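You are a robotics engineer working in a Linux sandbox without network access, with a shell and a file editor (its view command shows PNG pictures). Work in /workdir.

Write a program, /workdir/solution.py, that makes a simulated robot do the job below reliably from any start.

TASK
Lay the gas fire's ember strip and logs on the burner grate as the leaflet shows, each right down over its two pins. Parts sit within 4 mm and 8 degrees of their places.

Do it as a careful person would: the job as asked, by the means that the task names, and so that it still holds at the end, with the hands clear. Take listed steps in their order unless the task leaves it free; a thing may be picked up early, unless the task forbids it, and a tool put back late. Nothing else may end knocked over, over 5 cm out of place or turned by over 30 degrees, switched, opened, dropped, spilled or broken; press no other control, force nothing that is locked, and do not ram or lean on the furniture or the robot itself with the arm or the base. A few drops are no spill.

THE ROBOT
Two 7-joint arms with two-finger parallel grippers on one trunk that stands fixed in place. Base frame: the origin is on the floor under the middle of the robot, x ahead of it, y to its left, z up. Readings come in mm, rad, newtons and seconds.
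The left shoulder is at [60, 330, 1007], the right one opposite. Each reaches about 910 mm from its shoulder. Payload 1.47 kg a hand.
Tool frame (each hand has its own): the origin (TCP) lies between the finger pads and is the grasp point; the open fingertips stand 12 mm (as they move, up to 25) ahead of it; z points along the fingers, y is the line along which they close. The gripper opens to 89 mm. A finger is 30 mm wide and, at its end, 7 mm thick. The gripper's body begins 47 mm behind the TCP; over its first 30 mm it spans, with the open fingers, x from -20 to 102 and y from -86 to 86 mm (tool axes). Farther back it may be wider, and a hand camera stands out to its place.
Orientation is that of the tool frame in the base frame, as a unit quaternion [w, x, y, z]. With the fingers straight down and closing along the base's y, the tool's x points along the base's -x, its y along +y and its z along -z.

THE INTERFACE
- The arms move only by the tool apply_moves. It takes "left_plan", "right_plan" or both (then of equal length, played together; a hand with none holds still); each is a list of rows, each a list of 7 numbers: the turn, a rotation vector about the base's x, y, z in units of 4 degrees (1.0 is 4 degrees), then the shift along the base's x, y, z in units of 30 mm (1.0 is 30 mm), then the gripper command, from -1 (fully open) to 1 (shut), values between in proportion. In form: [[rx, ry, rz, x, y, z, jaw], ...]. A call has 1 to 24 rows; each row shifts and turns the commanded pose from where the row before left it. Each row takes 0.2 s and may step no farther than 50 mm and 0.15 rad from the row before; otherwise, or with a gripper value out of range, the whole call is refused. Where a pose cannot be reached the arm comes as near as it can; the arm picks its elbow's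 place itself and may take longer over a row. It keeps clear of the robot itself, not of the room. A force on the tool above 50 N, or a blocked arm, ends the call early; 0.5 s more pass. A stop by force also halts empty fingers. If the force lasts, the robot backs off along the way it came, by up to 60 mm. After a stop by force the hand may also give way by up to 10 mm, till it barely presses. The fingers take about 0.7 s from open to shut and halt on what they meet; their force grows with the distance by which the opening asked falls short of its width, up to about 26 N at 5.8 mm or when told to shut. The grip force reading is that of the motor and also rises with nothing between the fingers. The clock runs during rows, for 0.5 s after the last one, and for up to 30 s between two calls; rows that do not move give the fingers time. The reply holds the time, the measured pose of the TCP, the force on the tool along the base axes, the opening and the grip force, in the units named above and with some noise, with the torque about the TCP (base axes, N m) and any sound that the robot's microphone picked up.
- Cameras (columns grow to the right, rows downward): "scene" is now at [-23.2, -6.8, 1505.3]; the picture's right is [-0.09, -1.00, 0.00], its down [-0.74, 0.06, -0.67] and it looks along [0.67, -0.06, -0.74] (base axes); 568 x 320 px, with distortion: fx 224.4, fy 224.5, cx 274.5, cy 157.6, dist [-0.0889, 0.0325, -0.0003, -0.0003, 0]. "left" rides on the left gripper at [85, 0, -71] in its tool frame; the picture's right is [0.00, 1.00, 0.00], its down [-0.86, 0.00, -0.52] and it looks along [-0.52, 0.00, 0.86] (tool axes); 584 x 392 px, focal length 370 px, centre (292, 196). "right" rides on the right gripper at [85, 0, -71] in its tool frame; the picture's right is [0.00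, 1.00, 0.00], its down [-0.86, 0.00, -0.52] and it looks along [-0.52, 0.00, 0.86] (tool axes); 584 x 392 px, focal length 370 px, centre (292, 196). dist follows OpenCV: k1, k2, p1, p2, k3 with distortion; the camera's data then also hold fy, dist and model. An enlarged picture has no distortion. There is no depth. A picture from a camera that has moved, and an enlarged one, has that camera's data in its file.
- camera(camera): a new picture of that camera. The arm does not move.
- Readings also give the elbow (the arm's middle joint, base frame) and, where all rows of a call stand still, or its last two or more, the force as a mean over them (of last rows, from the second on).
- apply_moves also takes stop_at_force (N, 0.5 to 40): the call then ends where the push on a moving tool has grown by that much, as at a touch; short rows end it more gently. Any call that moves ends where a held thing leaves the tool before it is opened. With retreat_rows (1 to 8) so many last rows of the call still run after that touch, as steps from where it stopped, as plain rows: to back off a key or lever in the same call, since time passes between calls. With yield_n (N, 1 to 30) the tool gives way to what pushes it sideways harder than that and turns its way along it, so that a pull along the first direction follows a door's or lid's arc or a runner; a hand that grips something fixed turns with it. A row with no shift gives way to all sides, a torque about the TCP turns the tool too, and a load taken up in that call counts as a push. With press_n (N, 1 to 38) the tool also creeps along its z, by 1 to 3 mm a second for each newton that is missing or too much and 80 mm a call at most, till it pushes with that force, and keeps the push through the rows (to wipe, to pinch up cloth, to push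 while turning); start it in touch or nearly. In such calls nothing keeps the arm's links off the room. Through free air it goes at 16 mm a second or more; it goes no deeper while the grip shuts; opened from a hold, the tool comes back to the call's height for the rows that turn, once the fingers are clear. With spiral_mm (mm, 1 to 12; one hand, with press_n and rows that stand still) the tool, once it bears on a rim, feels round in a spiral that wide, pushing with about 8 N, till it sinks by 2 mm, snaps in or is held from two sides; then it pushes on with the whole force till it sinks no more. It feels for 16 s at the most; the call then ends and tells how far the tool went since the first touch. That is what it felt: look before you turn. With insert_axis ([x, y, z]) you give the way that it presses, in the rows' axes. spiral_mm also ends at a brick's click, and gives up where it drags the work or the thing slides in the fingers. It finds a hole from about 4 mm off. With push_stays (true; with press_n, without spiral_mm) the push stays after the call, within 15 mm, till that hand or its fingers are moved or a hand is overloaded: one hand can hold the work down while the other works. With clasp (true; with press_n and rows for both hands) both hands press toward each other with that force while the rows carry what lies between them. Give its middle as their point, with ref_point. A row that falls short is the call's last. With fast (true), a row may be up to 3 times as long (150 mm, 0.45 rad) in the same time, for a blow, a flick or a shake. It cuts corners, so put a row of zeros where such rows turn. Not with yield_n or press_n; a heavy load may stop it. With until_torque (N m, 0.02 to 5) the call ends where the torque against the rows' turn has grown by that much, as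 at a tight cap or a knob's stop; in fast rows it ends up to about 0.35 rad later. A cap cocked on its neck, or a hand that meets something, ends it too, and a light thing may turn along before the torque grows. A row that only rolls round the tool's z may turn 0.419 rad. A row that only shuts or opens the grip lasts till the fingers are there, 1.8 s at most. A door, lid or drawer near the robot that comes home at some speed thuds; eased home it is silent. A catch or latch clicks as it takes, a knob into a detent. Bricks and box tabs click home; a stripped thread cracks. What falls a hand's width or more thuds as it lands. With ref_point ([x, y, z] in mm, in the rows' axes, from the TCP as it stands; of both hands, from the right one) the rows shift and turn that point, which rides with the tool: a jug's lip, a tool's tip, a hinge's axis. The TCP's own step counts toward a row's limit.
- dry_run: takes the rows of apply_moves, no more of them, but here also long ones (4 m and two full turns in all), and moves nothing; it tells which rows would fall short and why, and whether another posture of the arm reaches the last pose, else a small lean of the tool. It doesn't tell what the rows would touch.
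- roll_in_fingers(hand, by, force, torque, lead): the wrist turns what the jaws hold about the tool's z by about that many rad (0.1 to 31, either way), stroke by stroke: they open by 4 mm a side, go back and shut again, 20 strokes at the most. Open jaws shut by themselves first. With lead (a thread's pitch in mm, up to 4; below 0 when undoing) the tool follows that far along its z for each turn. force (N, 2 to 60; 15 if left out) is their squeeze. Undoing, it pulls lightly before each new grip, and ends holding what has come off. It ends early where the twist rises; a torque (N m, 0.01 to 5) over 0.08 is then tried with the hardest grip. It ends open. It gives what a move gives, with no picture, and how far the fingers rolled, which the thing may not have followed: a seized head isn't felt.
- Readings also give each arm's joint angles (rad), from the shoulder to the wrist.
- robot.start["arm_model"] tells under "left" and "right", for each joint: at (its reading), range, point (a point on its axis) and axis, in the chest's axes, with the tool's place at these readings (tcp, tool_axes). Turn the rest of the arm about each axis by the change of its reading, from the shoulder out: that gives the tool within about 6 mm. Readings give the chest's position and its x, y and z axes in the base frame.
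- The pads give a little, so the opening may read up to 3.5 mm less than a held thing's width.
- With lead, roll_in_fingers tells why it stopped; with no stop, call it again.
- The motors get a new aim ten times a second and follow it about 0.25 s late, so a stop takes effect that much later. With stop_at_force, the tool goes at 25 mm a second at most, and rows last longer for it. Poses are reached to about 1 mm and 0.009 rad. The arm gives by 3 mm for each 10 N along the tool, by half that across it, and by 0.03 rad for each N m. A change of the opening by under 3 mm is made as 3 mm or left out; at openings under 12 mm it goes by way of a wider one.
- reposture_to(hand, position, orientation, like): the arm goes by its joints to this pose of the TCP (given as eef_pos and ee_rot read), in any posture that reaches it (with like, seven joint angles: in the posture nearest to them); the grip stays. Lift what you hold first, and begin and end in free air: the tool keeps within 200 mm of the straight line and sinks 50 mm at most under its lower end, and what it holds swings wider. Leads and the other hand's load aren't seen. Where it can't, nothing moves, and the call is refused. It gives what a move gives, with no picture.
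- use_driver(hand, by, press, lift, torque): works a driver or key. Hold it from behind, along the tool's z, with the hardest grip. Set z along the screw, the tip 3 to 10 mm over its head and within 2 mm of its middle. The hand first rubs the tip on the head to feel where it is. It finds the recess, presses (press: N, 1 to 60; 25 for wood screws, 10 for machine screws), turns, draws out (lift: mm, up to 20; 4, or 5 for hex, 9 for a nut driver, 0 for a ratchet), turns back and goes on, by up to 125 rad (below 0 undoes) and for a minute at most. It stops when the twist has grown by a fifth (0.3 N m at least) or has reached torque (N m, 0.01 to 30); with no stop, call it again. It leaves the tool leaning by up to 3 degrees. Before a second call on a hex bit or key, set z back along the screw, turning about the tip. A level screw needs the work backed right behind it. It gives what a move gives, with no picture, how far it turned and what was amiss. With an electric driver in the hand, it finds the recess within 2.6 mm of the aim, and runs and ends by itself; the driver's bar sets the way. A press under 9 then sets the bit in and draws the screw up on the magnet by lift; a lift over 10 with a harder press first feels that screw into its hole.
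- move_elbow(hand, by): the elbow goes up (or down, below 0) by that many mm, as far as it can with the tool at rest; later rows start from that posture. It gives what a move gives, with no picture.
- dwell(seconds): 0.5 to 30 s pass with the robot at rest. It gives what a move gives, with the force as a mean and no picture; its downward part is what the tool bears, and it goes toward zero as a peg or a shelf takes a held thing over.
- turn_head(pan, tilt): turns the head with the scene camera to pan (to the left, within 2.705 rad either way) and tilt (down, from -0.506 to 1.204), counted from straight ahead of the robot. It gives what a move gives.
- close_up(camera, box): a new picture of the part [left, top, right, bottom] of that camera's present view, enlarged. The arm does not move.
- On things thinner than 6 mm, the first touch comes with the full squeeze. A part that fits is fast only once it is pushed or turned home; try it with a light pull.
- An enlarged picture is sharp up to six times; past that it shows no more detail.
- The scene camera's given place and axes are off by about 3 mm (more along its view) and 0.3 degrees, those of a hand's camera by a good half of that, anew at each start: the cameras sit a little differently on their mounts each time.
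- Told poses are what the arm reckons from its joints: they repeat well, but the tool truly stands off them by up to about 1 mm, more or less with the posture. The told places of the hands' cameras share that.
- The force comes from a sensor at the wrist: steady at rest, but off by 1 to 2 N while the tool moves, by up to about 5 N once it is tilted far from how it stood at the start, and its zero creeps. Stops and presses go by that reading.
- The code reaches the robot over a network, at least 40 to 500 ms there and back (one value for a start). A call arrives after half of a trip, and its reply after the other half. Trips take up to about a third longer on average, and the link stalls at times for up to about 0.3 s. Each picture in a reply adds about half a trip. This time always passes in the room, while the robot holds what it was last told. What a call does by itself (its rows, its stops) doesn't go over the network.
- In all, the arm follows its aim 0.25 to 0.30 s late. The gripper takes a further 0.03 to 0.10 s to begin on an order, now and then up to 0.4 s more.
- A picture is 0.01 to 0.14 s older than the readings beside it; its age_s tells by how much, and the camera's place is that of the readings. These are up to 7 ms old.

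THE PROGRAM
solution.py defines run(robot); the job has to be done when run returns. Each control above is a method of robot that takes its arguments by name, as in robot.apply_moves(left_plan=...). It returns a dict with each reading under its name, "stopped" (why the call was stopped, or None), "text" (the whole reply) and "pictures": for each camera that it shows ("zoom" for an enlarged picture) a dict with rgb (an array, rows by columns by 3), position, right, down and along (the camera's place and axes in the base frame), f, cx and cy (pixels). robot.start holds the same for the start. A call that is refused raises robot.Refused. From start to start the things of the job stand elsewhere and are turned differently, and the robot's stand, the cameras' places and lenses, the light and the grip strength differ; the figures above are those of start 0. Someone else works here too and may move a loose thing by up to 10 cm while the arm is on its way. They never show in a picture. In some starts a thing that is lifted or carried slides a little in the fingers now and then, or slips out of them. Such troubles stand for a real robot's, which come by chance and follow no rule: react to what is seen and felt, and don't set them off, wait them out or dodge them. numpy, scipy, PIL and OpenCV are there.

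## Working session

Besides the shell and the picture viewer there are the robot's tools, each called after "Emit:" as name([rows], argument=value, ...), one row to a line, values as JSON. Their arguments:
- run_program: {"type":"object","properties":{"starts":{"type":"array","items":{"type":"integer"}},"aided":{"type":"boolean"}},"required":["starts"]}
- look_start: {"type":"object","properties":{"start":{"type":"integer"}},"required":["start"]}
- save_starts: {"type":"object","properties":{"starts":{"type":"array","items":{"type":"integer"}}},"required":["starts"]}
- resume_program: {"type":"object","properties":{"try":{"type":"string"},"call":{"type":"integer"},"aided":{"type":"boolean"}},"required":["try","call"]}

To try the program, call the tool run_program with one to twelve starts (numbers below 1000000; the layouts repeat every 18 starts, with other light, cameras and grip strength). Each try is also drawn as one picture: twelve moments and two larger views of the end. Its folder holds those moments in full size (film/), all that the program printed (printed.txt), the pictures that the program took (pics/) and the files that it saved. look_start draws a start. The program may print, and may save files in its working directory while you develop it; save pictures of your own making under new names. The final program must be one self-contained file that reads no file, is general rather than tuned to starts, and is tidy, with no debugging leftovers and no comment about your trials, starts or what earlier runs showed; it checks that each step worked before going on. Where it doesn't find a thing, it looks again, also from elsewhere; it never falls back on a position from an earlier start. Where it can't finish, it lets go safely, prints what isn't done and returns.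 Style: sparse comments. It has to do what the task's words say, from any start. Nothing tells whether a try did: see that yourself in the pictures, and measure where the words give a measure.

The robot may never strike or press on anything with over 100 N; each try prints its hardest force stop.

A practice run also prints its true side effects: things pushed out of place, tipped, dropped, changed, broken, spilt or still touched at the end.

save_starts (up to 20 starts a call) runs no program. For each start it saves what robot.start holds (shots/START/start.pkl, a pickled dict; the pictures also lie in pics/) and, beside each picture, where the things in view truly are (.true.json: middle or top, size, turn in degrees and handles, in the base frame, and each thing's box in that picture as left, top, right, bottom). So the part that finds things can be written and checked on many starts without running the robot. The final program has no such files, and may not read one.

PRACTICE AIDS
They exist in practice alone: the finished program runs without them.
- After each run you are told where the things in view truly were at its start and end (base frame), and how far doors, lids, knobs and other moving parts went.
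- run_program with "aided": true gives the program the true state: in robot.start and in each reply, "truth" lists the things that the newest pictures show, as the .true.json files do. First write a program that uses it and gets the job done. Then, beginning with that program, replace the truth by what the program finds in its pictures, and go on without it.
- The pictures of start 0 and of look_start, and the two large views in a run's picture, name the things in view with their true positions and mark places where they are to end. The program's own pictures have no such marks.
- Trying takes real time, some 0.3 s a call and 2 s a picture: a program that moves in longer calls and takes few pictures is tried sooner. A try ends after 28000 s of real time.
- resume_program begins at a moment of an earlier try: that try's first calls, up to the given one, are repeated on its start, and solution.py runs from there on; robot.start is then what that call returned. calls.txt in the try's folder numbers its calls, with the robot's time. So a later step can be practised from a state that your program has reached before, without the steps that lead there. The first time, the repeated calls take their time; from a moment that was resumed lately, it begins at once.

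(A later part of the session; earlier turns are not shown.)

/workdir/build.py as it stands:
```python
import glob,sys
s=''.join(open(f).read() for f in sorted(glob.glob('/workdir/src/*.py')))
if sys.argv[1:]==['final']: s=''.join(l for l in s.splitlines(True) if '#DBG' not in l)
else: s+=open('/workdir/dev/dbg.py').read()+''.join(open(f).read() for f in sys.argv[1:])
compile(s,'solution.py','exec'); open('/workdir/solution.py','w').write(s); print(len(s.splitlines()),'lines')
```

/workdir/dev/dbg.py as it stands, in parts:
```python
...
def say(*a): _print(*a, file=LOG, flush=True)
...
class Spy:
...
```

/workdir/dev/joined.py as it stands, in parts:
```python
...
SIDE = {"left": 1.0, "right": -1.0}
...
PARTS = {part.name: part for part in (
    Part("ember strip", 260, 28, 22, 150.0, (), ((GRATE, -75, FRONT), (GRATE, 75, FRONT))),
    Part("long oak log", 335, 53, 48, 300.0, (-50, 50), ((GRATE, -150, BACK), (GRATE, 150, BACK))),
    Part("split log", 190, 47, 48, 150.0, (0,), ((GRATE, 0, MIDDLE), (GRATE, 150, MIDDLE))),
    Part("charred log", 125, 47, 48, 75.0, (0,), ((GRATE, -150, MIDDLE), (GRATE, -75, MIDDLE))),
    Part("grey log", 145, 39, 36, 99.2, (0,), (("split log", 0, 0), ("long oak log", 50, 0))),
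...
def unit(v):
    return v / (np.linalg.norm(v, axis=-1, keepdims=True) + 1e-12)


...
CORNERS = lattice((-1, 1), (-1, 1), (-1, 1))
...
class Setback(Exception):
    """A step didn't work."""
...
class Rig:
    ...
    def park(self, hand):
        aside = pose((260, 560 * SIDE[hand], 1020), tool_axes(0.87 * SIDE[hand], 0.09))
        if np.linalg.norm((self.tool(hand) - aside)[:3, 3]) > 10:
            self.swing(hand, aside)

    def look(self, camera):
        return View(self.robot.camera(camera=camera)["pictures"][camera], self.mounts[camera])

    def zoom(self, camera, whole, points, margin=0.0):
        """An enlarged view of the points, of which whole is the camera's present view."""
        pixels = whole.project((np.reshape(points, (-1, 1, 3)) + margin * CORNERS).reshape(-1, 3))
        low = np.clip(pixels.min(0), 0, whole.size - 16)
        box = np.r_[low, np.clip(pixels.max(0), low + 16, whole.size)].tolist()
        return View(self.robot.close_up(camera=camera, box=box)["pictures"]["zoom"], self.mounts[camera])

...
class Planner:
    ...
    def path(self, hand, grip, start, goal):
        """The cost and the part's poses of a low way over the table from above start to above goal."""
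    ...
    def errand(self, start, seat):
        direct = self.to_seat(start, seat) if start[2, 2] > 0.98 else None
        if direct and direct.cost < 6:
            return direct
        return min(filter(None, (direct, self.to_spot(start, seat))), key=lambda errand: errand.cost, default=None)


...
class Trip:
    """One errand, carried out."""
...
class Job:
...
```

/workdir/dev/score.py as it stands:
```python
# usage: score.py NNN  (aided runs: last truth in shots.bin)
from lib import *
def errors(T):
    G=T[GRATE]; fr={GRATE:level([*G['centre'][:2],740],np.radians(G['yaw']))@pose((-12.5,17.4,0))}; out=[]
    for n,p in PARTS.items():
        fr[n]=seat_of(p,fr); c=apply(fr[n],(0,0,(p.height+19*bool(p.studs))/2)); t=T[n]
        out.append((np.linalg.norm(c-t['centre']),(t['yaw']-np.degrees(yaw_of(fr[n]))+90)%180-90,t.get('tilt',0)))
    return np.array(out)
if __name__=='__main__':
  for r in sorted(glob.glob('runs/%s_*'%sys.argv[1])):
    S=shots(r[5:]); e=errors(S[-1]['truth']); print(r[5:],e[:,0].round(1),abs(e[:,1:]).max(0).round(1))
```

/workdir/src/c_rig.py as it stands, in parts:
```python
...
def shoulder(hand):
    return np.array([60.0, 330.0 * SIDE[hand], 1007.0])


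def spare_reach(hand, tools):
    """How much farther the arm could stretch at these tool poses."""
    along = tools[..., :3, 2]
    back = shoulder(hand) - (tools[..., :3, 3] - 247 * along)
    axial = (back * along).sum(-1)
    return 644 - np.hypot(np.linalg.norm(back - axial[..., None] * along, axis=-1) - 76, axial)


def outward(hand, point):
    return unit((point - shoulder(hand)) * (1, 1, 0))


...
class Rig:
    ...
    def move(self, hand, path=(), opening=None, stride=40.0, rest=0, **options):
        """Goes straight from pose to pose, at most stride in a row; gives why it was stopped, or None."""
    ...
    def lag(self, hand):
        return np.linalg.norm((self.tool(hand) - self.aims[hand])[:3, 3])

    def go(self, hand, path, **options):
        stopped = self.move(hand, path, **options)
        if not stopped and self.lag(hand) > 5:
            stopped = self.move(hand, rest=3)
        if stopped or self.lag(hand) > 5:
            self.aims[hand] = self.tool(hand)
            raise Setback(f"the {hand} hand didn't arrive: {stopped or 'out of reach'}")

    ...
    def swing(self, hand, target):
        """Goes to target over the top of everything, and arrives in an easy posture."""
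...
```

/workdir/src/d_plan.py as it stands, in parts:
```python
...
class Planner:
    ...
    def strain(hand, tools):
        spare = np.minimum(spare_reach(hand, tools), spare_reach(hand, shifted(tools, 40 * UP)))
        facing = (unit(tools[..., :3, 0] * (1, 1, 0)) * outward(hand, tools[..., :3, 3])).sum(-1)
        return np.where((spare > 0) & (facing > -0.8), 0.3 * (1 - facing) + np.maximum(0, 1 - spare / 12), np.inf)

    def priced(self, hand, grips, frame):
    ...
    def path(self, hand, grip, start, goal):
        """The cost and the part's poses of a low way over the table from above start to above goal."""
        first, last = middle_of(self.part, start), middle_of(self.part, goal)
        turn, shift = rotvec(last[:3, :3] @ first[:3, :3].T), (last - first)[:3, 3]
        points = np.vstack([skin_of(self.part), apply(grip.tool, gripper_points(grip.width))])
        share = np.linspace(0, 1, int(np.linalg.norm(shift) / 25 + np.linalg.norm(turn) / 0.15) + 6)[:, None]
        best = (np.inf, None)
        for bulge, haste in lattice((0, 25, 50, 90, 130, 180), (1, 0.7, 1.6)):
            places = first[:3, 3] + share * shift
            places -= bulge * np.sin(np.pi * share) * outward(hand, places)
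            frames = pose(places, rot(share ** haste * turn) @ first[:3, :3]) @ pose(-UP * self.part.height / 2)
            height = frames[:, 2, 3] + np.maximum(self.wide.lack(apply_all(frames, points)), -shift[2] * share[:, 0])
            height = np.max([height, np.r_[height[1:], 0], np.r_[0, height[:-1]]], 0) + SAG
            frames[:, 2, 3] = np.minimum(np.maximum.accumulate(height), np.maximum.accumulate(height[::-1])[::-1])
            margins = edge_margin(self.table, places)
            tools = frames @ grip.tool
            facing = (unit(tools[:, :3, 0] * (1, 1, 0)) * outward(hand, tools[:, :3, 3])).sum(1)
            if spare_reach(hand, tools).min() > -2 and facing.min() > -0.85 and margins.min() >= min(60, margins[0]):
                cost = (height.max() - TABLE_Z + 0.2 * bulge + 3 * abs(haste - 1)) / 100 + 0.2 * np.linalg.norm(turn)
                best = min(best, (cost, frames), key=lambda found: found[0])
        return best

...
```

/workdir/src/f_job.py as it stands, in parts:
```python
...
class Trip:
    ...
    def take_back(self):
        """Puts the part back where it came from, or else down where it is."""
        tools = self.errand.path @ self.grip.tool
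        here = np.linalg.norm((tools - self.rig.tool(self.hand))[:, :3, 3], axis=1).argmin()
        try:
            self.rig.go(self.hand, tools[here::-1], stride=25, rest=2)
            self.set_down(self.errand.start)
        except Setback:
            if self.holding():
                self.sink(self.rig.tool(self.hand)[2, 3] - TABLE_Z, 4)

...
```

```bash
cd /workdir; python3 - <<'E'
p='src/c_rig.py'; s=open(p).read()
s=s.replace('''def outward(hand, point):''','''def wrist_bend(hand, tools):
    """How far the wrist bends down at these tool poses; carried through zero, it may flip over."""
    along = tools[..., :3, 2]
    arm = unit(tools[..., :3, 3] - 247 * along - shoulder(hand))
    forearm = np.arcsin(arm[..., 2]) - np.arccos(0.992 - spare_reach(hand, tools).clip(0) / 649) - 0.155
    return forearm - np.arctan2(along[..., 2], (along * unit(arm * (1, 1, 0))).sum(-1))


def outward(hand, point):''')
open(p,'w').write(s)
p='src/d_plan.py'; s=open(p).read()
s=s.replace('''        return np.where((spare > 0) & (facing > -0.8), 0.3 * (1 - facing) + np.maximum(0, 1 - spare / 12), np.inf)
''','''        costs = 0.3 * (1 - facing) + (1 - spare / 12).clip(0) + 8 * (0.15 - wrist_bend(hand, tools)).clip(0)
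        return np.where((spare > 0) & (facing > -0.8), costs, np.inf)
''')
s=s.replace('''                best = min(best, (cost, frames), key=lambda found: found[0])
''','''                cost += 40 * max(0, 0.08 - wrist_bend(hand, tools).min())
                best = min(best, (cost, frames), key=lambda found: found[0])
''')
open(p,'w').write(s)
p='src/f_job.py'; s=open(p).read()
s=s.replace('''            self.rig.go(self.hand, tools[here::-1], stride=25, rest=2)
            self.set_down''','''            if not self.rig.move(self.hand, tools[here::-1], stride=25, rest=3) and self.rig.lag(self.hand) > 5:
                self.rig.swing(self.hand, tools[0])
            self.rig.go(self.hand, [tools[0]], stride=15, stop_at_force=8)
            self.set_down''')
open(p,'w').write(s)
E
cat dev/t4.py; time python3 dev/t4.py 2>&1 | cut -c1-250 | tail -22
```

```text
from lib import *
import time
exec(_d[_d.index('def describe('):_d.index('class Spy')]) if '_d' in dir() else None
import lib; exec(lib._d[lib._d.index('def describe('):lib._d.index('class Spy')])
ROOM=pickle.load(open('dev/room.pkl','rb'))
class O: pass
def job_of(k):
    J=Job.__new__(Job); J.rig=O(); J.rig.overview=O(); J.rig.overview.eye=np.array([-23,-7,1505.]); W=J.world=World(J.rig)
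    W.table=ROOM[k][0]; W.leaflet=[Solid(*s) for s in ROOM[k][1]]; W.frames={n:true_pose(t) for n,t in TRUTH[k].items()}
    return J,W
if __name__=='__main__':
  for k in map(int,sys.argv[1:]) if sys.argv[1:] else range(18):
    J,W=job_of(k); print('layout',k)
    for n,p in PARTS.items():
        for tr in range(4):
            t0=time.time()
            P,e=next((o for o in J.options(p) if o[1]),(None,None))
            if e is None: print('   ',n,'NONE !!!!!!!!!!'); break
            fin=e.goal[2,3]>785
            if e.cost>5 or not fin or len(sys.argv)==2: print('   ',P.part.name[:5],describe(P.part,e),'h%.0f'%(e.path[:,2,3].max()-740),'' if fin else 'VIA (%s)'%n[:5],'%.1fs'%(time.time()-t0))
            W.frames[P.part.name]=e.goal
            if fin: break
        W.frames[n]=W.seat(p); W.laid.append(n)
layout 0
Traceback (most recent call last):
  File "/workdir/dev/t4.py", line 17, in <module>
    P,e=next((o for o in J.options(p) if o[1]),(None,None))
        ~~~~^^^^^^^^^^^^^^^^^^^^^^^^^^^^^^^^^^^^^^^^^^^^^^^
  File "/workdir/dev/t4.py", line 17, in <genexpr>
    P,e=next((o for o in J.options(p) if o[1]),(None,None))
                         ~~~~~~~~~^^^
  File "/workdir/dev/joined.py", line 1577, in options
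    planner = self.planner(part)
  File "/workdir/dev/joined.py", line 1557, in planner
    return Planner(part, solids, self.world.table, self.rig.overview.eye, shunned=self.failed[part.name][1:])
                                                                                  ^^^^^^^^^^^
AttributeError: 'Job' object has no attribute 'failed'
real	0m0.667s
user	0m0.733s
sys	0m0.059s
```

```bash
cd /workdir; grep -c wrist_bend src/*.py; sed -i 's/J=Job.__new__(Job); J.rig=O();/J=Job.__new__(Job); J.failed={n:[] for n in PARTS}; J.rig=O();/' dev/t4.py; time python3 dev/t4.py > dev/t4.out 2>&1; grep -c VIA dev/t4.out; grep -E "NONE|Error" dev/t4.out; awk '/layout/{l=$2} /cost/{for(i=1;i<=NF;i++) if($i=="cost" && $(i+1)>7.5) print l, $0}' dev/t4.out | cut -c1-130
```

```text
src/a_kit.py:0
src/b_vision.py:0
src/c_rig.py:1
src/d_plan.py:2
src/e_world.py:0
src/f_job.py:0
28
0     long  right cost 9.3 f+1 o-12 p+40 r-16 d5 to [ 804.3  -102.51  790.  ] 95 h104  3.2s
3     thin  right cost 10.9 f-1 o-0 p-0 r+24 d3 to [ 820. -425.  740.] -150 h57 VIA (long ) 3.9s
5     thin  right cost 7.8 f-1 o+55 p+10 r-12 d5 to [ 760. -600.  740.] 120 h22 VIA (thin ) 2.9s
6     thin  right cost 8.3 f-1 o+55 p+20 r-12 d2 to [ 740. -475.  740.] 150 h117 VIA (thin ) 3.2s
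7     thin  right cost 8.9 f+1 o+12 p-0 r-24 d3 to [ 760. -475.  740.] 60 h22 VIA (thin ) 3.4s
10     long  left cost 8.2 f+1 o+0 p+30 r+16 d3 to [777.38 -56.16 790.  ] -94 h93  3.7s
10     thin  right cost 9.7 f-1 o+38 p+0 r-24 d3 to [ 800. -450.  740.] 120 h22 VIA (thin ) 3.0s
11     thin  right cost 11.3 f+1 o+0 p-0 r+31 d-0 to [ 720. -525.  740.] -60 h22 VIA (thin ) 2.8s
12     long  right cost 7.8 f+1 o-12 p+40 r-12 d3 to [786.95 -82.13 790.  ] 96 h104  3.5s
14     grey  left cost 7.9 f-1 o+0 p+0 r-0 d13 to [660. 125. 740.] 90 h22 VIA (grey ) 2.5s
15     thin  right cost 7.8 f-1 o-75 p+0 r-12 d8 to [ 700. -475.  740.] 120 h153 VIA (thin ) 4.0s
16     long  left cost 8.4 f+1 o+0 p+10 r+0 d17 to [680. 150. 740.] 0 h22 VIA (long ) 3.5s
17     thin  right cost 8.9 f+1 o-55 p+10 r-20 d1 to [ 800. -525.  740.] 30 h22 VIA (thin ) 2.8s
real	3m26.008s
user	2m59.720s
sys	0m25.958s
```

```bash
cd /workdir; python3 build.py
```

```text
1672 lines
```

Emit:
run_program(starts=[54,55,56,57,58,59,60,61,62,63,64,65], aided=true)

```text
start 54: the program ran to its end; ended at 434 s after 320 calls; force stops 0; side effects: none; picture: runs/021_start54/film.png
truly, at the start (base frame, mm): burner grate middle [725.0, -122.0, 778.0], turned -85.0 degrees; ember strip middle [648.0, 235.0, 751.0], turned 5.0 degrees; long oak log middle [743.0, 144.0, 773.0], turned 7.0 degrees; charred log middle [628.0, -609.0, 773.0], turned 127.0 degrees; split log middle [629.0, -382.0, 773.0], turned -1.0 degrees; birch log middle [628.0, -465.0, 767.0], turned 7.0 degrees; grey log middle [623.0, 367.0, 767.0], turned 162.0 degrees; thin branch middle [807.0, -533.0, 753.0], turned -61.0 degrees
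truly, at the end (base frame, mm): burner grate middle [725.0, -122.0, 778.0], turned -85.0 degrees; ember strip middle [658.0, -116.0, 801.0], turned 95.0 degrees; long oak log middle [803.0, -102.0, 823.0], turned 95.0 degrees; charred log middle [698.0, 1.0, 823.0], turned 95.0 degrees; split log middle [715.0, -185.0, 823.0], turned 95.0 degrees; birch log middle [748.0, -26.0, 865.0], turned -28.0 degrees; grey log middle [762.0, -169.0, 865.0], turned -160.0 degrees; thin branch middle [755.0, -98.0, 887.0], turned -85.0 degrees
All seven parts are down over their pins.
laid 7 calls 320 real 600

start 55: the program ran to its end; ended at 451 s after 340 calls; force stops 0; side effects: none; picture: runs/021_start55/film.png
truly, at the start (base frame, mm): burner grate middle [648.0, -125.0, 778.0], turned -89.0 degrees; ember strip middle [746.0, 244.0, 751.0], turned -7.0 degrees; long oak log middle [749.0, 133.0, 773.0], turned 1.0 degrees; charred log middle [627.0, -605.0, 773.0], turned 102.0 degrees; split log middle [640.0, -372.0, 773.0], turned 6.0 degrees; birch log middle [677.0, -472.0, 767.0], turned -1.0 degrees; grey log middle [575.0, 368.0, 767.0], turned -56.0 degrees; thin branch middle [916.0, -491.0, 753.0], turned 152.0 degrees
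truly, at the end (base frame, mm): burner grate middle [648.0, -125.0, 778.0], turned -89.0 degrees; ember strip middle [583.0, -114.0, 801.0], turned -89.0 degrees; long oak log middle [729.0, -110.0, 823.0], turned 91.0 degrees; charred log middle [630.0, 0.0, 823.0], turned -88.0 degrees; split log middle [634.0, -188.0, 823.0], turned 91.0 degrees; birch log middle [679.0, -30.0, 865.0], turned -32.0 degrees; grey log middle [682.0, -174.0, 865.0], turned 16.0 degrees; thin branch middle [680.0, -102.0, 887.0], turned 91.0 degrees
All seven parts are down over their pins.
laid 7 calls 340 real 626

start 56: the program ran to its end; ended at 496 s after 395 calls; force stops 0; side effects: none; picture: runs/021_start56/film.png
truly, at the start (base frame, mm): burner grate middle [655.0, -128.0, 778.0], turned -89.0 degrees; ember strip middle [677.0, 255.0, 751.0], turned 14.0 degrees; long oak log middle [724.0, 145.0, 773.0], turned 4.0 degrees; charred log middle [656.0, -589.0, 773.0], turned -74.0 degrees; split log middle [632.0, -375.0, 773.0], turned 0.0 degrees; birch log middle [602.0, -445.0, 767.0], turned -5.0 degrees; grey log middle [684.0, 394.0, 767.0], turned -17.0 degrees; thin branch middle [842.0, -222.0, 753.0], turned -104.0 degrees
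truly, at the end (base frame, mm): burner grate middle [655.0, -128.0, 778.0], turned -89.0 degrees; ember strip middle [589.0, -116.0, 801.0], turned -89.0 degrees; long oak log middle [735.0, -114.0, 823.0], turned 91.0 degrees; charred log middle [637.0, -4.0, 823.0], turned 91.0 degrees; split log middle [641.0, -191.0, 823.0], turned 91.0 degrees; birch log middle [686.0, -34.0, 865.0], turned -32.0 degrees; grey log middle [689.0, -178.0, 865.0], turned 15.0 degrees; thin branch middle [686.0, -106.0, 887.0], turned -89.0 degrees
Setback: the fingers met something over the grey log.
Setback: the right hand didn't arrive: stopped in row 7 (right hand): the held thing left the tool; the commanded pose is now the measured one.
All seven parts are down over their pins.
laid 7 calls 395 real 690

start 57: the program ran to its end; ended at 558 s after 380 calls; force stops 0; side effects: none; picture: runs/021_start57/film.png
truly, at the start (base frame, mm): burner grate middle [671.0, -164.0, 778.0], turned -85.0 degrees; ember strip middle [685.0, 187.0, 751.0], turned 179.0 degrees; long oak log middle [710.0, 95.0, 773.0], turned 0.0 degrees; charred log middle [663.0, -663.0, 773.0], turned 179.0 degrees; split log middle [626.0, -413.0, 773.0], turned 3.0 degrees; birch log middle [661.0, -522.0, 767.0], turned -28.0 degrees; grey log middle [649.0, 298.0, 767.0], turned 57.0 degrees; thin branch middle [864.0, -233.0, 753.0], turned -87.0 degrees
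truly, at the end (base frame, mm): burner grate middle [671.0, -164.0, 778.0], turned -85.0 degrees; ember strip middle [605.0, -157.0, 801.0], turned -85.0 degrees; long oak log middle [751.0, -145.0, 823.0], turned 95.0 degrees; charred log middle [645.0, -41.0, 823.0], turned -85.0 degrees; split log middle [661.0, -228.0, 823.0], turned 95.0 degrees; birch log middle [696.0, -68.0, 865.0], turned -28.0 degrees; grey log middle [709.0, -211.0, 865.0], turned 19.0 degrees; thin branch middle [702.0, -140.0, 887.0], turned -84.0 degrees
Setback: the right hand didn't arrive: stopped in row 5 (right hand): the held thing left the tool; the commanded pose is now the measured one.
Setback: the right hand didn't arrive: stopped in row 9 (right hand): the held thing left the tool; the commanded pose is now the measured one.
All seven parts are down over their pins.
laid 7 calls 380 real 717

start 58: the program ran to its end; ended at 705 s after 396 calls; force stops 0; side effects: none; picture: runs/021_start58/film.png
truly, at the start (base frame, mm): burner grate middle [685.0, -117.0, 778.0], turned -83.0 degrees; ember strip middle [690.0, 224.0, 751.0], turned -2.0 degrees; long oak log middle [701.0, 150.0, 773.0], turned 5.0 degrees; charred log middle [614.0, -564.0, 773.0], turned -43.0 degrees; split log middle [696.0, -377.0, 773.0], turned 3.0 degrees; birch log middle [671.0, -454.0, 767.0], turned -8.0 degrees; grey log middle [729.0, 334.0, 767.0], turned 70.0 degrees; thin branch middle [854.0, -570.0, 753.0], turned 161.0 degrees; drip pan middle [575.0, 924.0, 745.0], turned -90.0 degrees; drip pan middle [663.0, 924.0, 745.0], turned -90.0 degrees; drip pan middle [575.0, 1012.0, 745.0], turned -90.0 degrees
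truly, at the end (base frame, mm): burner grate middle [685.0, -117.0, 778.0], turned -83.0 degrees; ember strip middle [619.0, -112.0, 801.0], turned -83.0 degrees; long oak log middle [764.0, -95.0, 823.0], turned -83.0 degrees; charred log middle [656.0, 6.0, 823.0], turned 97.0 degrees; split log middle [678.0, -180.0, 823.0], turned -83.0 degrees; birch log middle [707.0, -19.0, 865.0], turned -26.0 degrees; grey log middle [724.0, -162.0, 865.0], turned 21.0 degrees; thin branch middle [716.0, -91.0, 887.0], turned -83.0 degrees
Setback: the fingers met something over the long oak log.
Setback: the right hand didn't arrive: stopped in row 6 (right hand): the held thing left the tool; the commanded pose is now the measured one.
All seven parts are down over their pins.
laid 7 calls 396 real 846

start 59: the program ran to its end; ended at 469 s after 317 calls; force stops 0; side effects: none; picture: runs/021_start59/film.png
truly, at the start (base frame, mm): burner grate middle [727.0, -169.0, 778.0], turned -97.0 degrees; ember strip middle [707.0, 183.0, 751.0], turned -4.0 degrees; long oak log middle [738.0, 93.0, 773.0], turned -4.0 degrees; charred log middle [597.0, -663.0, 773.0], turned 116.0 degrees; split log middle [652.0, -423.0, 773.0], turned -3.0 degrees; birch log middle [620.0, -499.0, 767.0], turned -170.0 degrees; grey log middle [637.0, 271.0, 767.0], turned 159.0 degrees; thin branch middle [812.0, -568.0, 753.0], turned 90.0 degrees
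truly, at the end (base frame, mm): burner grate middle [727.0, -169.0, 778.0], turned -97.0 degrees; ember strip middle [664.0, -149.0, 801.0], turned -97.0 degrees; long oak log middle [808.0, -167.0, 823.0], turned 83.0 degrees; charred log middle [727.0, -43.0, 823.0], turned 83.0 degrees; split log middle [704.0, -229.0, 823.0], turned 83.0 degrees; birch log middle [771.0, -80.0, 865.0], turned 139.0 degrees; grey log middle [753.0, -223.0, 865.0], turned -173.0 degrees; thin branch middle [763.0, -152.0, 887.0], turned -97.0 degrees
All seven parts are down over their pins.
laid 7 calls 317 real 619

start 60: the program ran to its end; ended at 467 s after 320 calls; force stops 0; side effects: none; picture: runs/021_start60/film.png
truly, at the start (base frame, mm): burner grate middle [666.0, -144.0, 778.0], turned -89.0 degrees; ember strip middle [752.0, 208.0, 751.0], turned -8.0 degrees; long oak log middle [691.0, 99.0, 773.0], turned 1.0 degrees; charred log middle [574.0, -675.0, 773.0], turned 2.0 degrees; split log middle [686.0, -401.0, 773.0], turned 3.0 degrees; birch log middle [677.0, -506.0, 767.0], turned -15.0 degrees; grey log middle [646.0, 346.0, 767.0], turned -56.0 degrees; thin branch middle [889.0, -366.0, 753.0], turned 120.0 degrees
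truly, at the end (base frame, mm): burner grate middle [666.0, -144.0, 778.0], turned -89.0 degrees; ember strip middle [600.0, -134.0, 801.0], turned -89.0 degrees; long oak log middle [746.0, -129.0, 823.0], turned 91.0 degrees; charred log middle [648.0, -21.0, 823.0], turned 91.0 degrees; split log middle [652.0, -207.0, 823.0], turned -89.0 degrees; birch log middle [696.0, -50.0, 865.0], turned -32.0 degrees; grey log middle [700.0, -192.0, 865.0], turned 16.0 degrees; thin branch middle [697.0, -121.0, 887.0], turned 92.0 degrees
All seven parts are down over their pins.
laid 7 calls 320 real 633

start 61: the program ran to its end; ended at 524 s after 299 calls; force stops 0; side effects: none; picture: runs/021_start61/film.png
truly, at the start (base frame, mm): burner grate middle [681.0, -95.0, 778.0], turned -92.0 degrees; ember strip middle [711.0, 232.0, 751.0], turned -1.0 degrees; long oak log middle [704.0, 160.0, 773.0], turned 0.0 degrees; charred log middle [630.0, -593.0, 773.0], turned 34.0 degrees; split log middle [668.0, -372.0, 773.0], turned 0.0 degrees; birch log middle [669.0, -454.0, 767.0], turned 13.0 degrees; grey log middle [691.0, 351.0, 767.0], turned 74.0 degrees; thin branch middle [853.0, -505.0, 753.0], turned 80.0 degrees
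truly, at the end (base frame, mm): burner grate middle [681.0, -95.0, 778.0], turned -92.0 degrees; ember strip middle [617.0, -81.0, 801.0], turned -92.0 degrees; long oak log middle [762.0, -86.0, 823.0], turned 88.0 degrees; charred log middle [671.0, 30.0, 823.0], turned 88.0 degrees; split log middle [663.0, -157.0, 823.0], turned 88.0 degrees; birch log middle [716.0, -3.0, 865.0], turned -35.0 degrees; grey log middle [711.0, -146.0, 865.0], turned 12.0 degrees; thin branch middle [714.0, -75.0, 887.0], turned -92.0 degrees
All seven parts are down over their pins.
laid 7 calls 299 real 664

start 62: the program ran to its end; ended at 366 s after 310 calls; force stops 0; side effects: none; picture: runs/021_start62/film.png
truly, at the start (base frame, mm): burner grate middle [717.0, 15.0, 778.0], turned 1.0 degrees; ember strip middle [669.0, 276.0, 751.0], turned 2.0 degrees; long oak log middle [727.0, 213.0, 773.0], turned 0.0 degrees; charred log middle [591.0, -531.0, 773.0], turned 147.0 degrees; split log middle [628.0, -248.0, 773.0], turned 2.0 degrees; birch log middle [661.0, -416.0, 767.0], turned -13.0 degrees; grey log middle [709.0, 433.0, 767.0], turned -33.0 degrees; thin branch middle [818.0, -379.0, 753.0], turned -106.0 degrees
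truly, at the end (base frame, mm): burner grate middle [717.0, 15.0, 778.0], turned 1.0 degrees; ember strip middle [707.0, -51.0, 801.0], turned 1.0 degrees; long oak log middle [704.0, 95.0, 823.0], turned 1.0 degrees; charred log middle [594.0, -3.0, 823.0], turned -178.0 degrees; split log middle [781.0, 0.0, 823.0], turned 1.0 degrees; birch log middle [623.0, 45.0, 865.0], turned 58.0 degrees; grey log middle [767.0, 48.0, 865.0], turned -74.0 degrees; thin branch middle [694.0, 47.0, 887.0], turned -179.0 degrees
All seven parts are down over their pins.
laid 7 calls 310 real 519

start 63: the program ran to its end; ended at 489 s after 294 calls; force stops 0; side effects: none; picture: runs/021_start63/film.png
truly, at the start (base frame, mm): burner grate middle [677.0, -119.0, 778.0], turned 86.0 degrees; ember strip middle [748.0, 220.0, 751.0], turned 6.0 degrees; long oak log middle [748.0, 131.0, 773.0], turned -1.0 degrees; charred log middle [664.0, -643.0, 773.0], turned 156.0 degrees; split log middle [635.0, -361.0, 773.0], turned -1.0 degrees; birch log middle [640.0, -510.0, 767.0], turned -39.0 degrees; grey log middle [681.0, 300.0, 767.0], turned -5.0 degrees
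truly, at the end (base frame, mm): burner grate middle [677.0, -119.0, 778.0], turned 86.0 degrees; ember strip middle [741.0, -136.0, 801.0], turned 86.0 degrees; long oak log middle [595.0, -125.0, 823.0], turned -94.0 degrees; charred log middle [684.0, -244.0, 823.0], turned 86.0 degrees; split log middle [697.0, -57.0, 823.0], turned 86.0 degrees; birch log middle [638.0, -210.0, 865.0], turned -37.0 degrees; grey log middle [647.0, -66.0, 865.0], turned 10.0 degrees; thin branch middle [643.0, -138.0, 887.0], turned -94.0 degrees
All seven parts are down over their pins.
laid 7 calls 294 real 640

start 64: the program ran to its end; ended at 439 s after 356 calls; force stops 0; side effects: none; picture: runs/021_start64/film.png
truly, at the start (base frame, mm): burner grate middle [696.0, -63.0, 778.0], turned -94.0 degrees; ember strip middle [699.0, 280.0, 751.0], turned 2.0 degrees; long oak log middle [742.0, 200.0, 773.0], turned -1.0 degrees; charred log middle [732.0, -601.0, 773.0], turned -87.0 degrees; split log middle [647.0, -314.0, 773.0], turned -1.0 degrees; birch log middle [665.0, -411.0, 767.0], turned -1.0 degrees; grey log middle [656.0, 377.0, 767.0], turned 23.0 degrees; thin branch middle [878.0, -445.0, 753.0], turned 97.0 degrees
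truly, at the end (base frame, mm): burner grate middle [695.0, -63.0, 778.0], turned -94.0 degrees; ember strip middle [631.0, -47.0, 801.0], turned -94.0 degrees; long oak log middle [776.0, -57.0, 823.0], turned -94.0 degrees; charred log middle [689.0, 63.0, 823.0], turned 86.0 degrees; split log middle [676.0, -125.0, 823.0], turned 86.0 degrees; birch log middle [735.0, 29.0, 865.0], turned -38.0 degrees; grey log middle [725.0, -116.0, 865.0], turned 11.0 degrees; thin branch middle [730.0, -44.0, 887.0], turned -94.0 degrees
Setback: the right hand didn't arrive: stopped in row 10 (right hand): the held thing left the tool; the commanded pose is now the measured one.
All seven parts are down over their pins.
laid 7 calls 356 real 623

start 65: the program ran to its end; ended at 528 s after 372 calls; force stops 0; side effects: none; picture: runs/021_start65/film.png
truly, at the start (base frame, mm): burner grate middle [663.0, -162.0, 778.0], turned -89.0 degrees; ember strip middle [777.0, 201.0, 751.0], turned 6.0 degrees; long oak log middle [712.0, 102.0, 773.0], turned 1.0 degrees; charred log middle [650.0, -626.0, 773.0], turned 21.0 degrees; split log middle [625.0, -420.0, 773.0], turned -1.0 degrees; birch log middle [603.0, -521.0, 767.0], turned -9.0 degrees; grey log middle [703.0, 346.0, 767.0], turned 36.0 degrees; thin branch middle [882.0, -516.0, 753.0], turned -99.0 degrees
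truly, at the end (base frame, mm): burner grate middle [663.0, -162.0, 778.0], turned -89.0 degrees; ember strip middle [597.0, -152.0, 801.0], turned -88.0 degrees; long oak log middle [743.0, -147.0, 823.0], turned 91.0 degrees; charred log middle [645.0, -38.0, 823.0], turned 91.0 degrees; split log middle [649.0, -224.0, 823.0], turned 91.0 degrees; birch log middle [693.0, -68.0, 865.0], turned -32.0 degrees; grey log middle [697.0, -211.0, 865.0], turned 16.0 degrees; thin branch middle [694.0, -140.0, 887.0], turned -88.0 degrees
Setback: the long oak log is no longer where it was.
All seven parts are down over their pins.
laid 7 calls 372 real 691
```

```bash
cd /workdir; python3 dev/score.py 021; cat > dev/ev.sh <<'E'
#!/bin/bash
# events of a batch: errand before each setback, and what was found after
for r in runs/$1_start*; do awk -v r=${r#runs/} '/ cost /{e=$0; sub(/ to \[.*/,"",e)} /!! Setback|!! Stopped/{s=$0; sub(/.*Setback: /,"",s); sub(/.*the held thing left.*/,"SLIP",s); print r, e, "->", substr(s,1,60)} / found |NOT FOUND| stroke /{print "    " substr($0,1,125)}' $r/log.txt; done
E
chmod +x dev/ev.sh; dev/ev.sh 021; dev/ev.sh 019 | grep -A1 SLIP;  dev/ev.sh 015 | grep -A1 SLIP
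```

```text
021_start54 [1.1 1.5 0.8 1.  0.5 1.5 0.9] [0.4 0. ]
021_start55 [0.6 1.3 0.6 0.8 0.8 0.9 0.6] [1. 0.]
021_start56 [0.8 0.7 0.6 1.  0.9 0.6 1.4] [0.6 0. ]
021_start57 [0.3 1.  0.7 0.6 1.2 0.8 0.7] [1. 0.]
021_start58 [0.6 0.7 1.2 1.7 0.9 1.5 1.2] [0.6 0. ]
021_start59 [0.5 1.  0.6 0.5 0.7 0.5 1.1] [0.9 0. ]
021_start60 [1.4 1.3 0.6 1.9 1.6 1.2 1.4] [1. 0.]
021_start61 [1.1 0.8 0.7 1.1 1.1 1.2 0.8] [0.6 0. ]
021_start62 [1.4 1.1 1.6 1.9 1.  1.2 0.6] [1. 0.]
021_start63 [0.3 1.2 1.  1.  1.3 0.6 0.6] [0.6 0. ]
021_start64 [1.1 1.  1.1 0.8 1.3 1.2 1. ] [0.9 0. ]
021_start65 [1.4 1.3 0.9 1.  0.8 1.2 1.4] [1. 0.]
021_start56 grey log left cost 3.9 f+1 o+0 p-0 r-0 d13 -> the fingers met something over the grey log.
      found grey log [642.9 473.4 758. ] roll 0 pitch 0 true(-1.0 0.2 -0.5 yaw -0.1 tilt 0)
021_start56 birch log right cost 2.3 f+1 o-12 p-0 r-0 d13 -> SLIP
      found birch log [ 610.9 -393.4  758. ] roll 0 pitch 0 true(0.1 0.4 -0.5 yaw -0.2 tilt 0)
      found thin branch [ 820.4 -423.9  753. ] roll 0 pitch 0 true(2.3 1.2 0.0 yaw -0.6 tilt 0)
021_start57 thin branch right cost 3.7 f-1 o-0 p+20 r+0 d5 -> SLIP
      found thin branch [ 813.1 -415.2  753. ] roll 0 pitch 0 true(-1.9 -0.9 0.0 yaw -0.6 tilt 0)
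021_start57 thin branch right cost 3.7 f+1 o+0 p+20 r+0 d5 -> SLIP
      found thin branch [ 795.3 -366.5  753. ] roll 0 pitch 0 true(-1.9 -0.3 0.0 yaw -0.5 tilt 0)
      found long oak log [781.7 134.6 764. ] roll 0 pitch 0 true(0.2 -1.6 -0.5 yaw 0.2 tilt 0)
021_start58 long oak log left cost 8.4 f+1 o+0 p+10 r+0 d17 -> the fingers met something over the long oak log.
      found long oak log [781.8 134.4 764. ] roll 0 pitch 0 true(0.1 -1.4 -0.5 yaw 0.2 tilt 0)
021_start58 charred log right cost 3.4 f+1 o+0 p+10 r+0 d7 -> SLIP
      found charred log [ 609.5 -535.7  764. ] roll 0 pitch 0 true(-0.2 -0.6 -0.5 yaw 0.2 tilt 0)
021_start64 split log right cost 3.0 f+1 o-0 p-10 r-0 d7 -> SLIP
      found split log [ 646.  -287.2  764. ] roll 0 pitch 0 true(-0.1 -0.8 -0.5 yaw -0.5 tilt 0)
      found thin branch [ 799.3 -451.4  753. ] roll 0 pitch 0 true(0.9 0.3 0.0 yaw -0.6 tilt 0)
021_start65 long oak log right cost 3.2 f+1 o-0 p+20 r+0 d13 -> the long oak log is no longer where it was.
      found long oak log [779.5 166.4 764. ] roll 0 pitch 0 true(0.5 0.6 -0.5 yaw -0.4 tilt 0)
019_start47 ember strip left cost 3.4 f+1 o+25 p+10 r+0 d7 -> SLIP
      found ember strip [767.  164.9 751. ] roll 0 pitch 0 true(2.0 0.3 0.0 yaw 0.2 tilt 0)
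--
019_start53 thin branch right cost 3.6 f+1 o+0 p+20 r+0 d5 -> SLIP
      found thin branch [ 798.1 -511.1  753. ] roll 0 pitch 0 true(0.0 0.1 0.0 yaw 0.1 tilt 0)
015_start2 ember strip left cost 3.0 f+1 o+25 p+10 r+0 d7 -> SLIP
      found ember strip [674.5 243.  751. ] roll 0 pitch 0 true(1.7 0.8 0.0 yaw 0.3 tilt 0)
--
015_start2 grey log left cost 5.1 f+1 o-38 p+40 r+0 d3 -> SLIP
      found grey log [680.4 172.4 758. ] roll 0 pitch 0 true(1.7 0.3 -0.5 yaw -0.3 tilt 0)
```

```bash
cd /workdir; grep -B12 -A8 "met something" runs/021_start58/log.txt | cut -c1-200; ls pics | head -50
```

```text
     like 0.74 (0.2 -0.1 -2.9|-1.4 -4.3 0.1) +1:(-0.3 0.6) | -1:(0.2 -0.0) +1:(-0.2 -0.1) true(0.3 -0.3 1.1 yaw 0.2 tilt 2)
   #73 lowered t141 err [0.3 0.6 1.3] [ 0.1 -0.1  0.2] F [-0.9, 0.7, 3.2] o 27.5 q4,7 [0.803, -0.693]  
     like 0.70 (-0.2 -0.8 -1.6|-0.9 -3.7 0.3) +1:(-0.1 0.9) | -1:(0.1 -0.4) +1:(0.0 -0.1) true(0.2 0.8 -0.6 yaw 0.0 tilt 2)
     rise [1.2 0. ]
     grate 0.61 0.61 (0.0 0.2 0.0|0.0 0.0 -0.1)
  SEATED 0.7 true(0.1 -0.2 0.0 yaw 0.2 tilt 0)
     outline 0.38 holes 4.92
     sightings 8 odds 2.62 -0.02
  found long oak log [781.7 134.6 764. ] roll 0 pitch 0 true(0.2 -1.6 -0.5 yaw 0.2 tilt 0)
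long oak log left cost 8.4 f+1 o+0 p+10 r+0 d17 to [680. 150. 740.] 0
   #101 lookout t190 err [ 0.2  0.  -0.8] [0.2 0.1 0.1] F [-0.2, 0.3, 0.1] o 60.9 q4,7 [0.97, 0.393]  
   #105 down t198 err [0. 0. 0.] [0. 0. 0.] F [-0.4, 0.5, -0.1] o 60.9 q4,7 [0.885, 0.393] stopped in row 14 (left hand): the force on the tool changed by as muc 
!! Setback: the fingers met something over the long oak log.
   #105 setback t198 err [0. 0. 0.] [0. 0. 0.] F [-0.4, 0.5, -0.1] o 60.9 q4,7 [0.885, 0.393] stopped in row 14 (left hand): the force on the tool changed by as muc 
     grate 0.62 0.61 (0.0 0.2 0.0|0.0 0.0 -0.1)
     outline 0.39 holes 4.87
     sightings 8 odds 2.62 -0.02
  found long oak log [781.8 134.4 764. ] roll 0 pitch 0 true(0.1 -1.4 -0.5 yaw 0.2 tilt 0)
long oak log left cost 8.4 f+1 o+0 p+10 r+0 d17 to [680. 150. 740.] 0
   #129 lookout t241 err [ 0.4  0.3 -0.5] [-0.2  0.   0.1] F [-0.4, 0.5, -0.1] o 58.8 q4,7 [0.981, 0.384]  
   #133 down t251 err [-0.6 -1.  -0.4] [-0.2  0.   0. ] F [-0.2, 0.3, -0.1] o 58.8 q4,7 [0.867, 0.386]  
all0.png
all1.png
m.png
```

View /workdir/runs/021_start58/film.png

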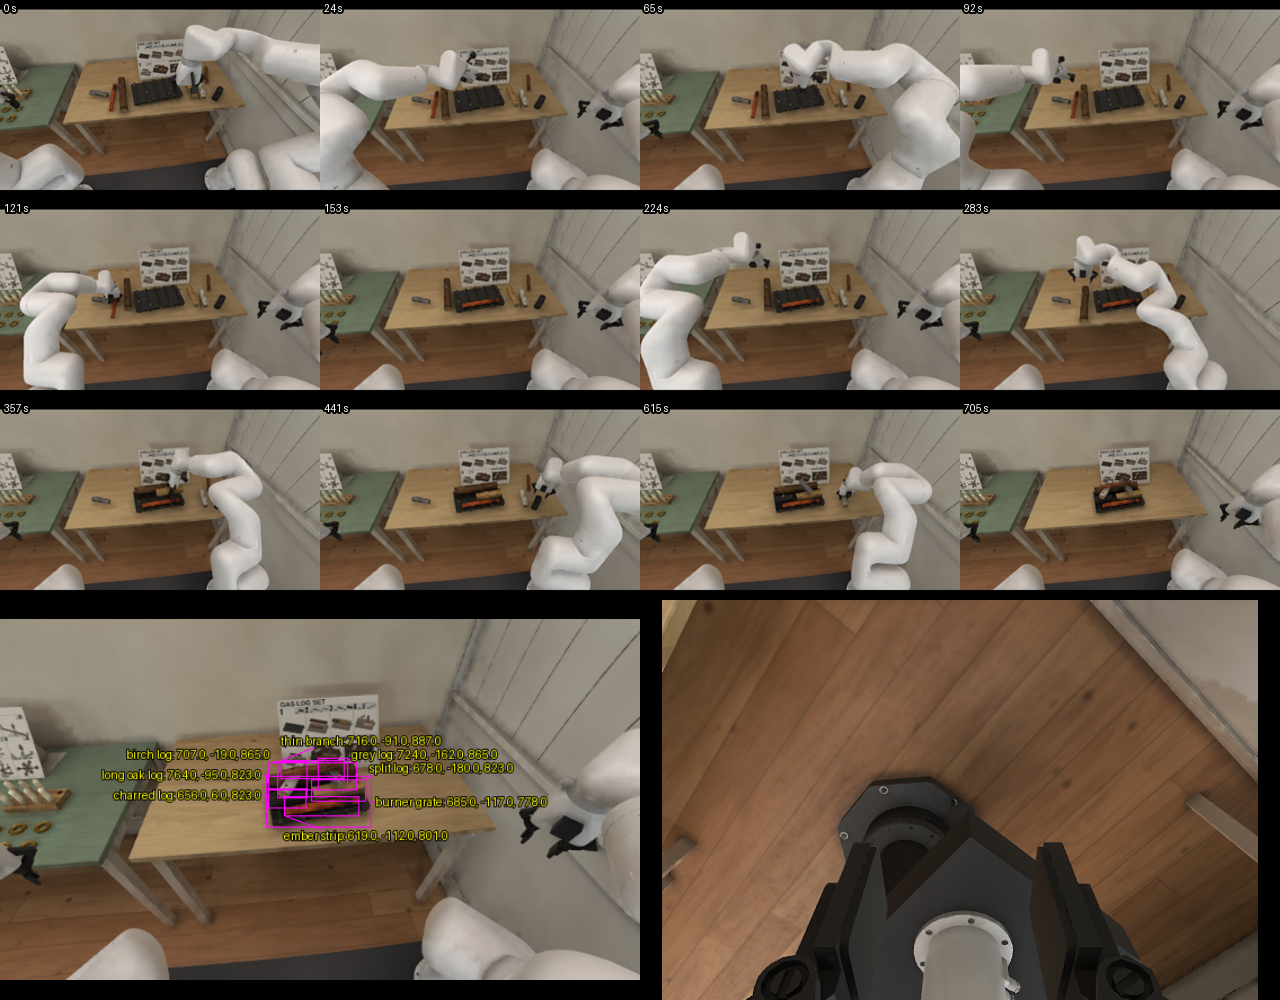

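```bash
cd /workdir; cat > dev/e10.py <<'E'

def run(robot):
    robot = Spy(robot); job = Job(robot); rig = job.rig
    for hand in SIDE: rig.park(hand)
    rig.state = robot.turn_head(pan=-0.1, tilt=0.55); robot.dwell(seconds=.5); whole = rig.look("scene")
    ims = []
    for z in (940, 810):
        for y in (-40, -230):
            v = rig.zoom("scene", whole, np.array([1033 + (z - 873) * .42, y, z]) + CORNERS * (0, 115, 70)); ims.append(v.rgb)
    h = min(i.shape[0] for i in ims); w = min(i.shape[1] for i in ims); ims = [i[:h, :w] for i in ims]
    cv2.imwrite("leaflet.png", np.vstack([np.hstack(ims[:2]), np.hstack(ims[2:])])[..., ::-1])
E
python3 build.py dev/e10.py
```

```text
1683 lines
```

Emit:
run_program(starts=[38], aided=true)

```text
start 38: the program ran to its end; ended at 11 s after 9 calls; force stops 0; side effects: none; picture: runs/022_start38/film.png
truly, at the start (base frame, mm): burner grate middle [655.0, -128.0, 778.0], turned -89.0 degrees; ember strip middle [677.0, 255.0, 751.0], turned 14.0 degrees; long oak log middle [724.0, 145.0, 773.0], turned 4.0 degrees; charred log middle [656.0, -589.0, 773.0], turned -74.0 degrees; split log middle [632.0, -375.0, 773.0], turned 0.0 degrees; birch log middle [602.0, -445.0, 767.0], turned -5.0 degrees; grey log middle [684.0, 394.0, 767.0], turned -17.0 degrees; thin branch middle [842.0, -222.0, 753.0], turned -104.0 degrees
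truly, at the end (base frame, mm): burner grate middle [655.0, -128.0, 778.0], turned -89.0 degrees; ember strip middle [677.0, 255.0, 751.0], turned 14.0 degrees; long oak log middle [724.0, 145.0, 773.0], turned 4.0 degrees; charred log middle [656.0, -589.0, 773.0], turned -74.0 degrees; split log middle [632.0, -375.0, 773.0], turned 0.0 degrees; birch log middle [602.0, -445.0, 767.0], turned -5.0 degrees; grey log middle [684.0, 394.0, 767.0], turned -17.0 degrees; thin branch middle [842.0, -222.0, 753.0], turned -104.0 degrees
[ WARN:0@10.508] global loadsave.cpp:1063 imwrite_ Unsupported depth image for selected encoder is fallbacked to CV_8U.
```

View /workdir/runs/022_start38/leaflet.png

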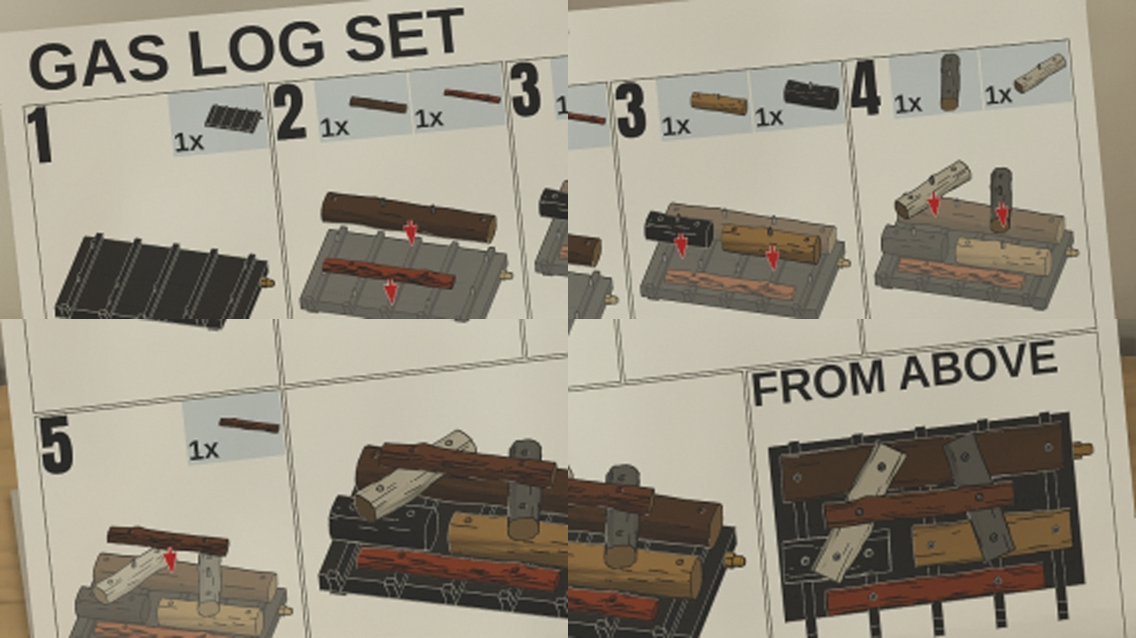

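```bash
cd /workdir; python3 build.py
```

```text
1672 lines
```

```bash
cd /workdir; cat > dev/e11.py <<'E'

_rng = np.random.default_rng(int(time.time() * 1e3) % 100000)
_drops = set(_rng.choice(list(PARTS), 2, replace=False))
_take = Trip.take
def _dropping(self):
    _take(self)
    if self.part.name in _drops and self.errand.goal[2, 3] > 785:
        _drops.discard(self.part.name)
        tools = self.errand.path @ self.grip.tool; k = int(_rng.uniform(.3, .95) * len(tools))
        self.rig.go(self.hand, tools[:k + 1], stride=25)
        self.rig.move(self.hand, opening=self.grip.width + 12, rest=2)
        say("!! DROP", self.part.name, self.errand.path[k][:3, 3])
        raise Setback("dropped")
Trip.take = _dropping
E
python3 build.py dev/e11.py
```

```text
1686 lines
```

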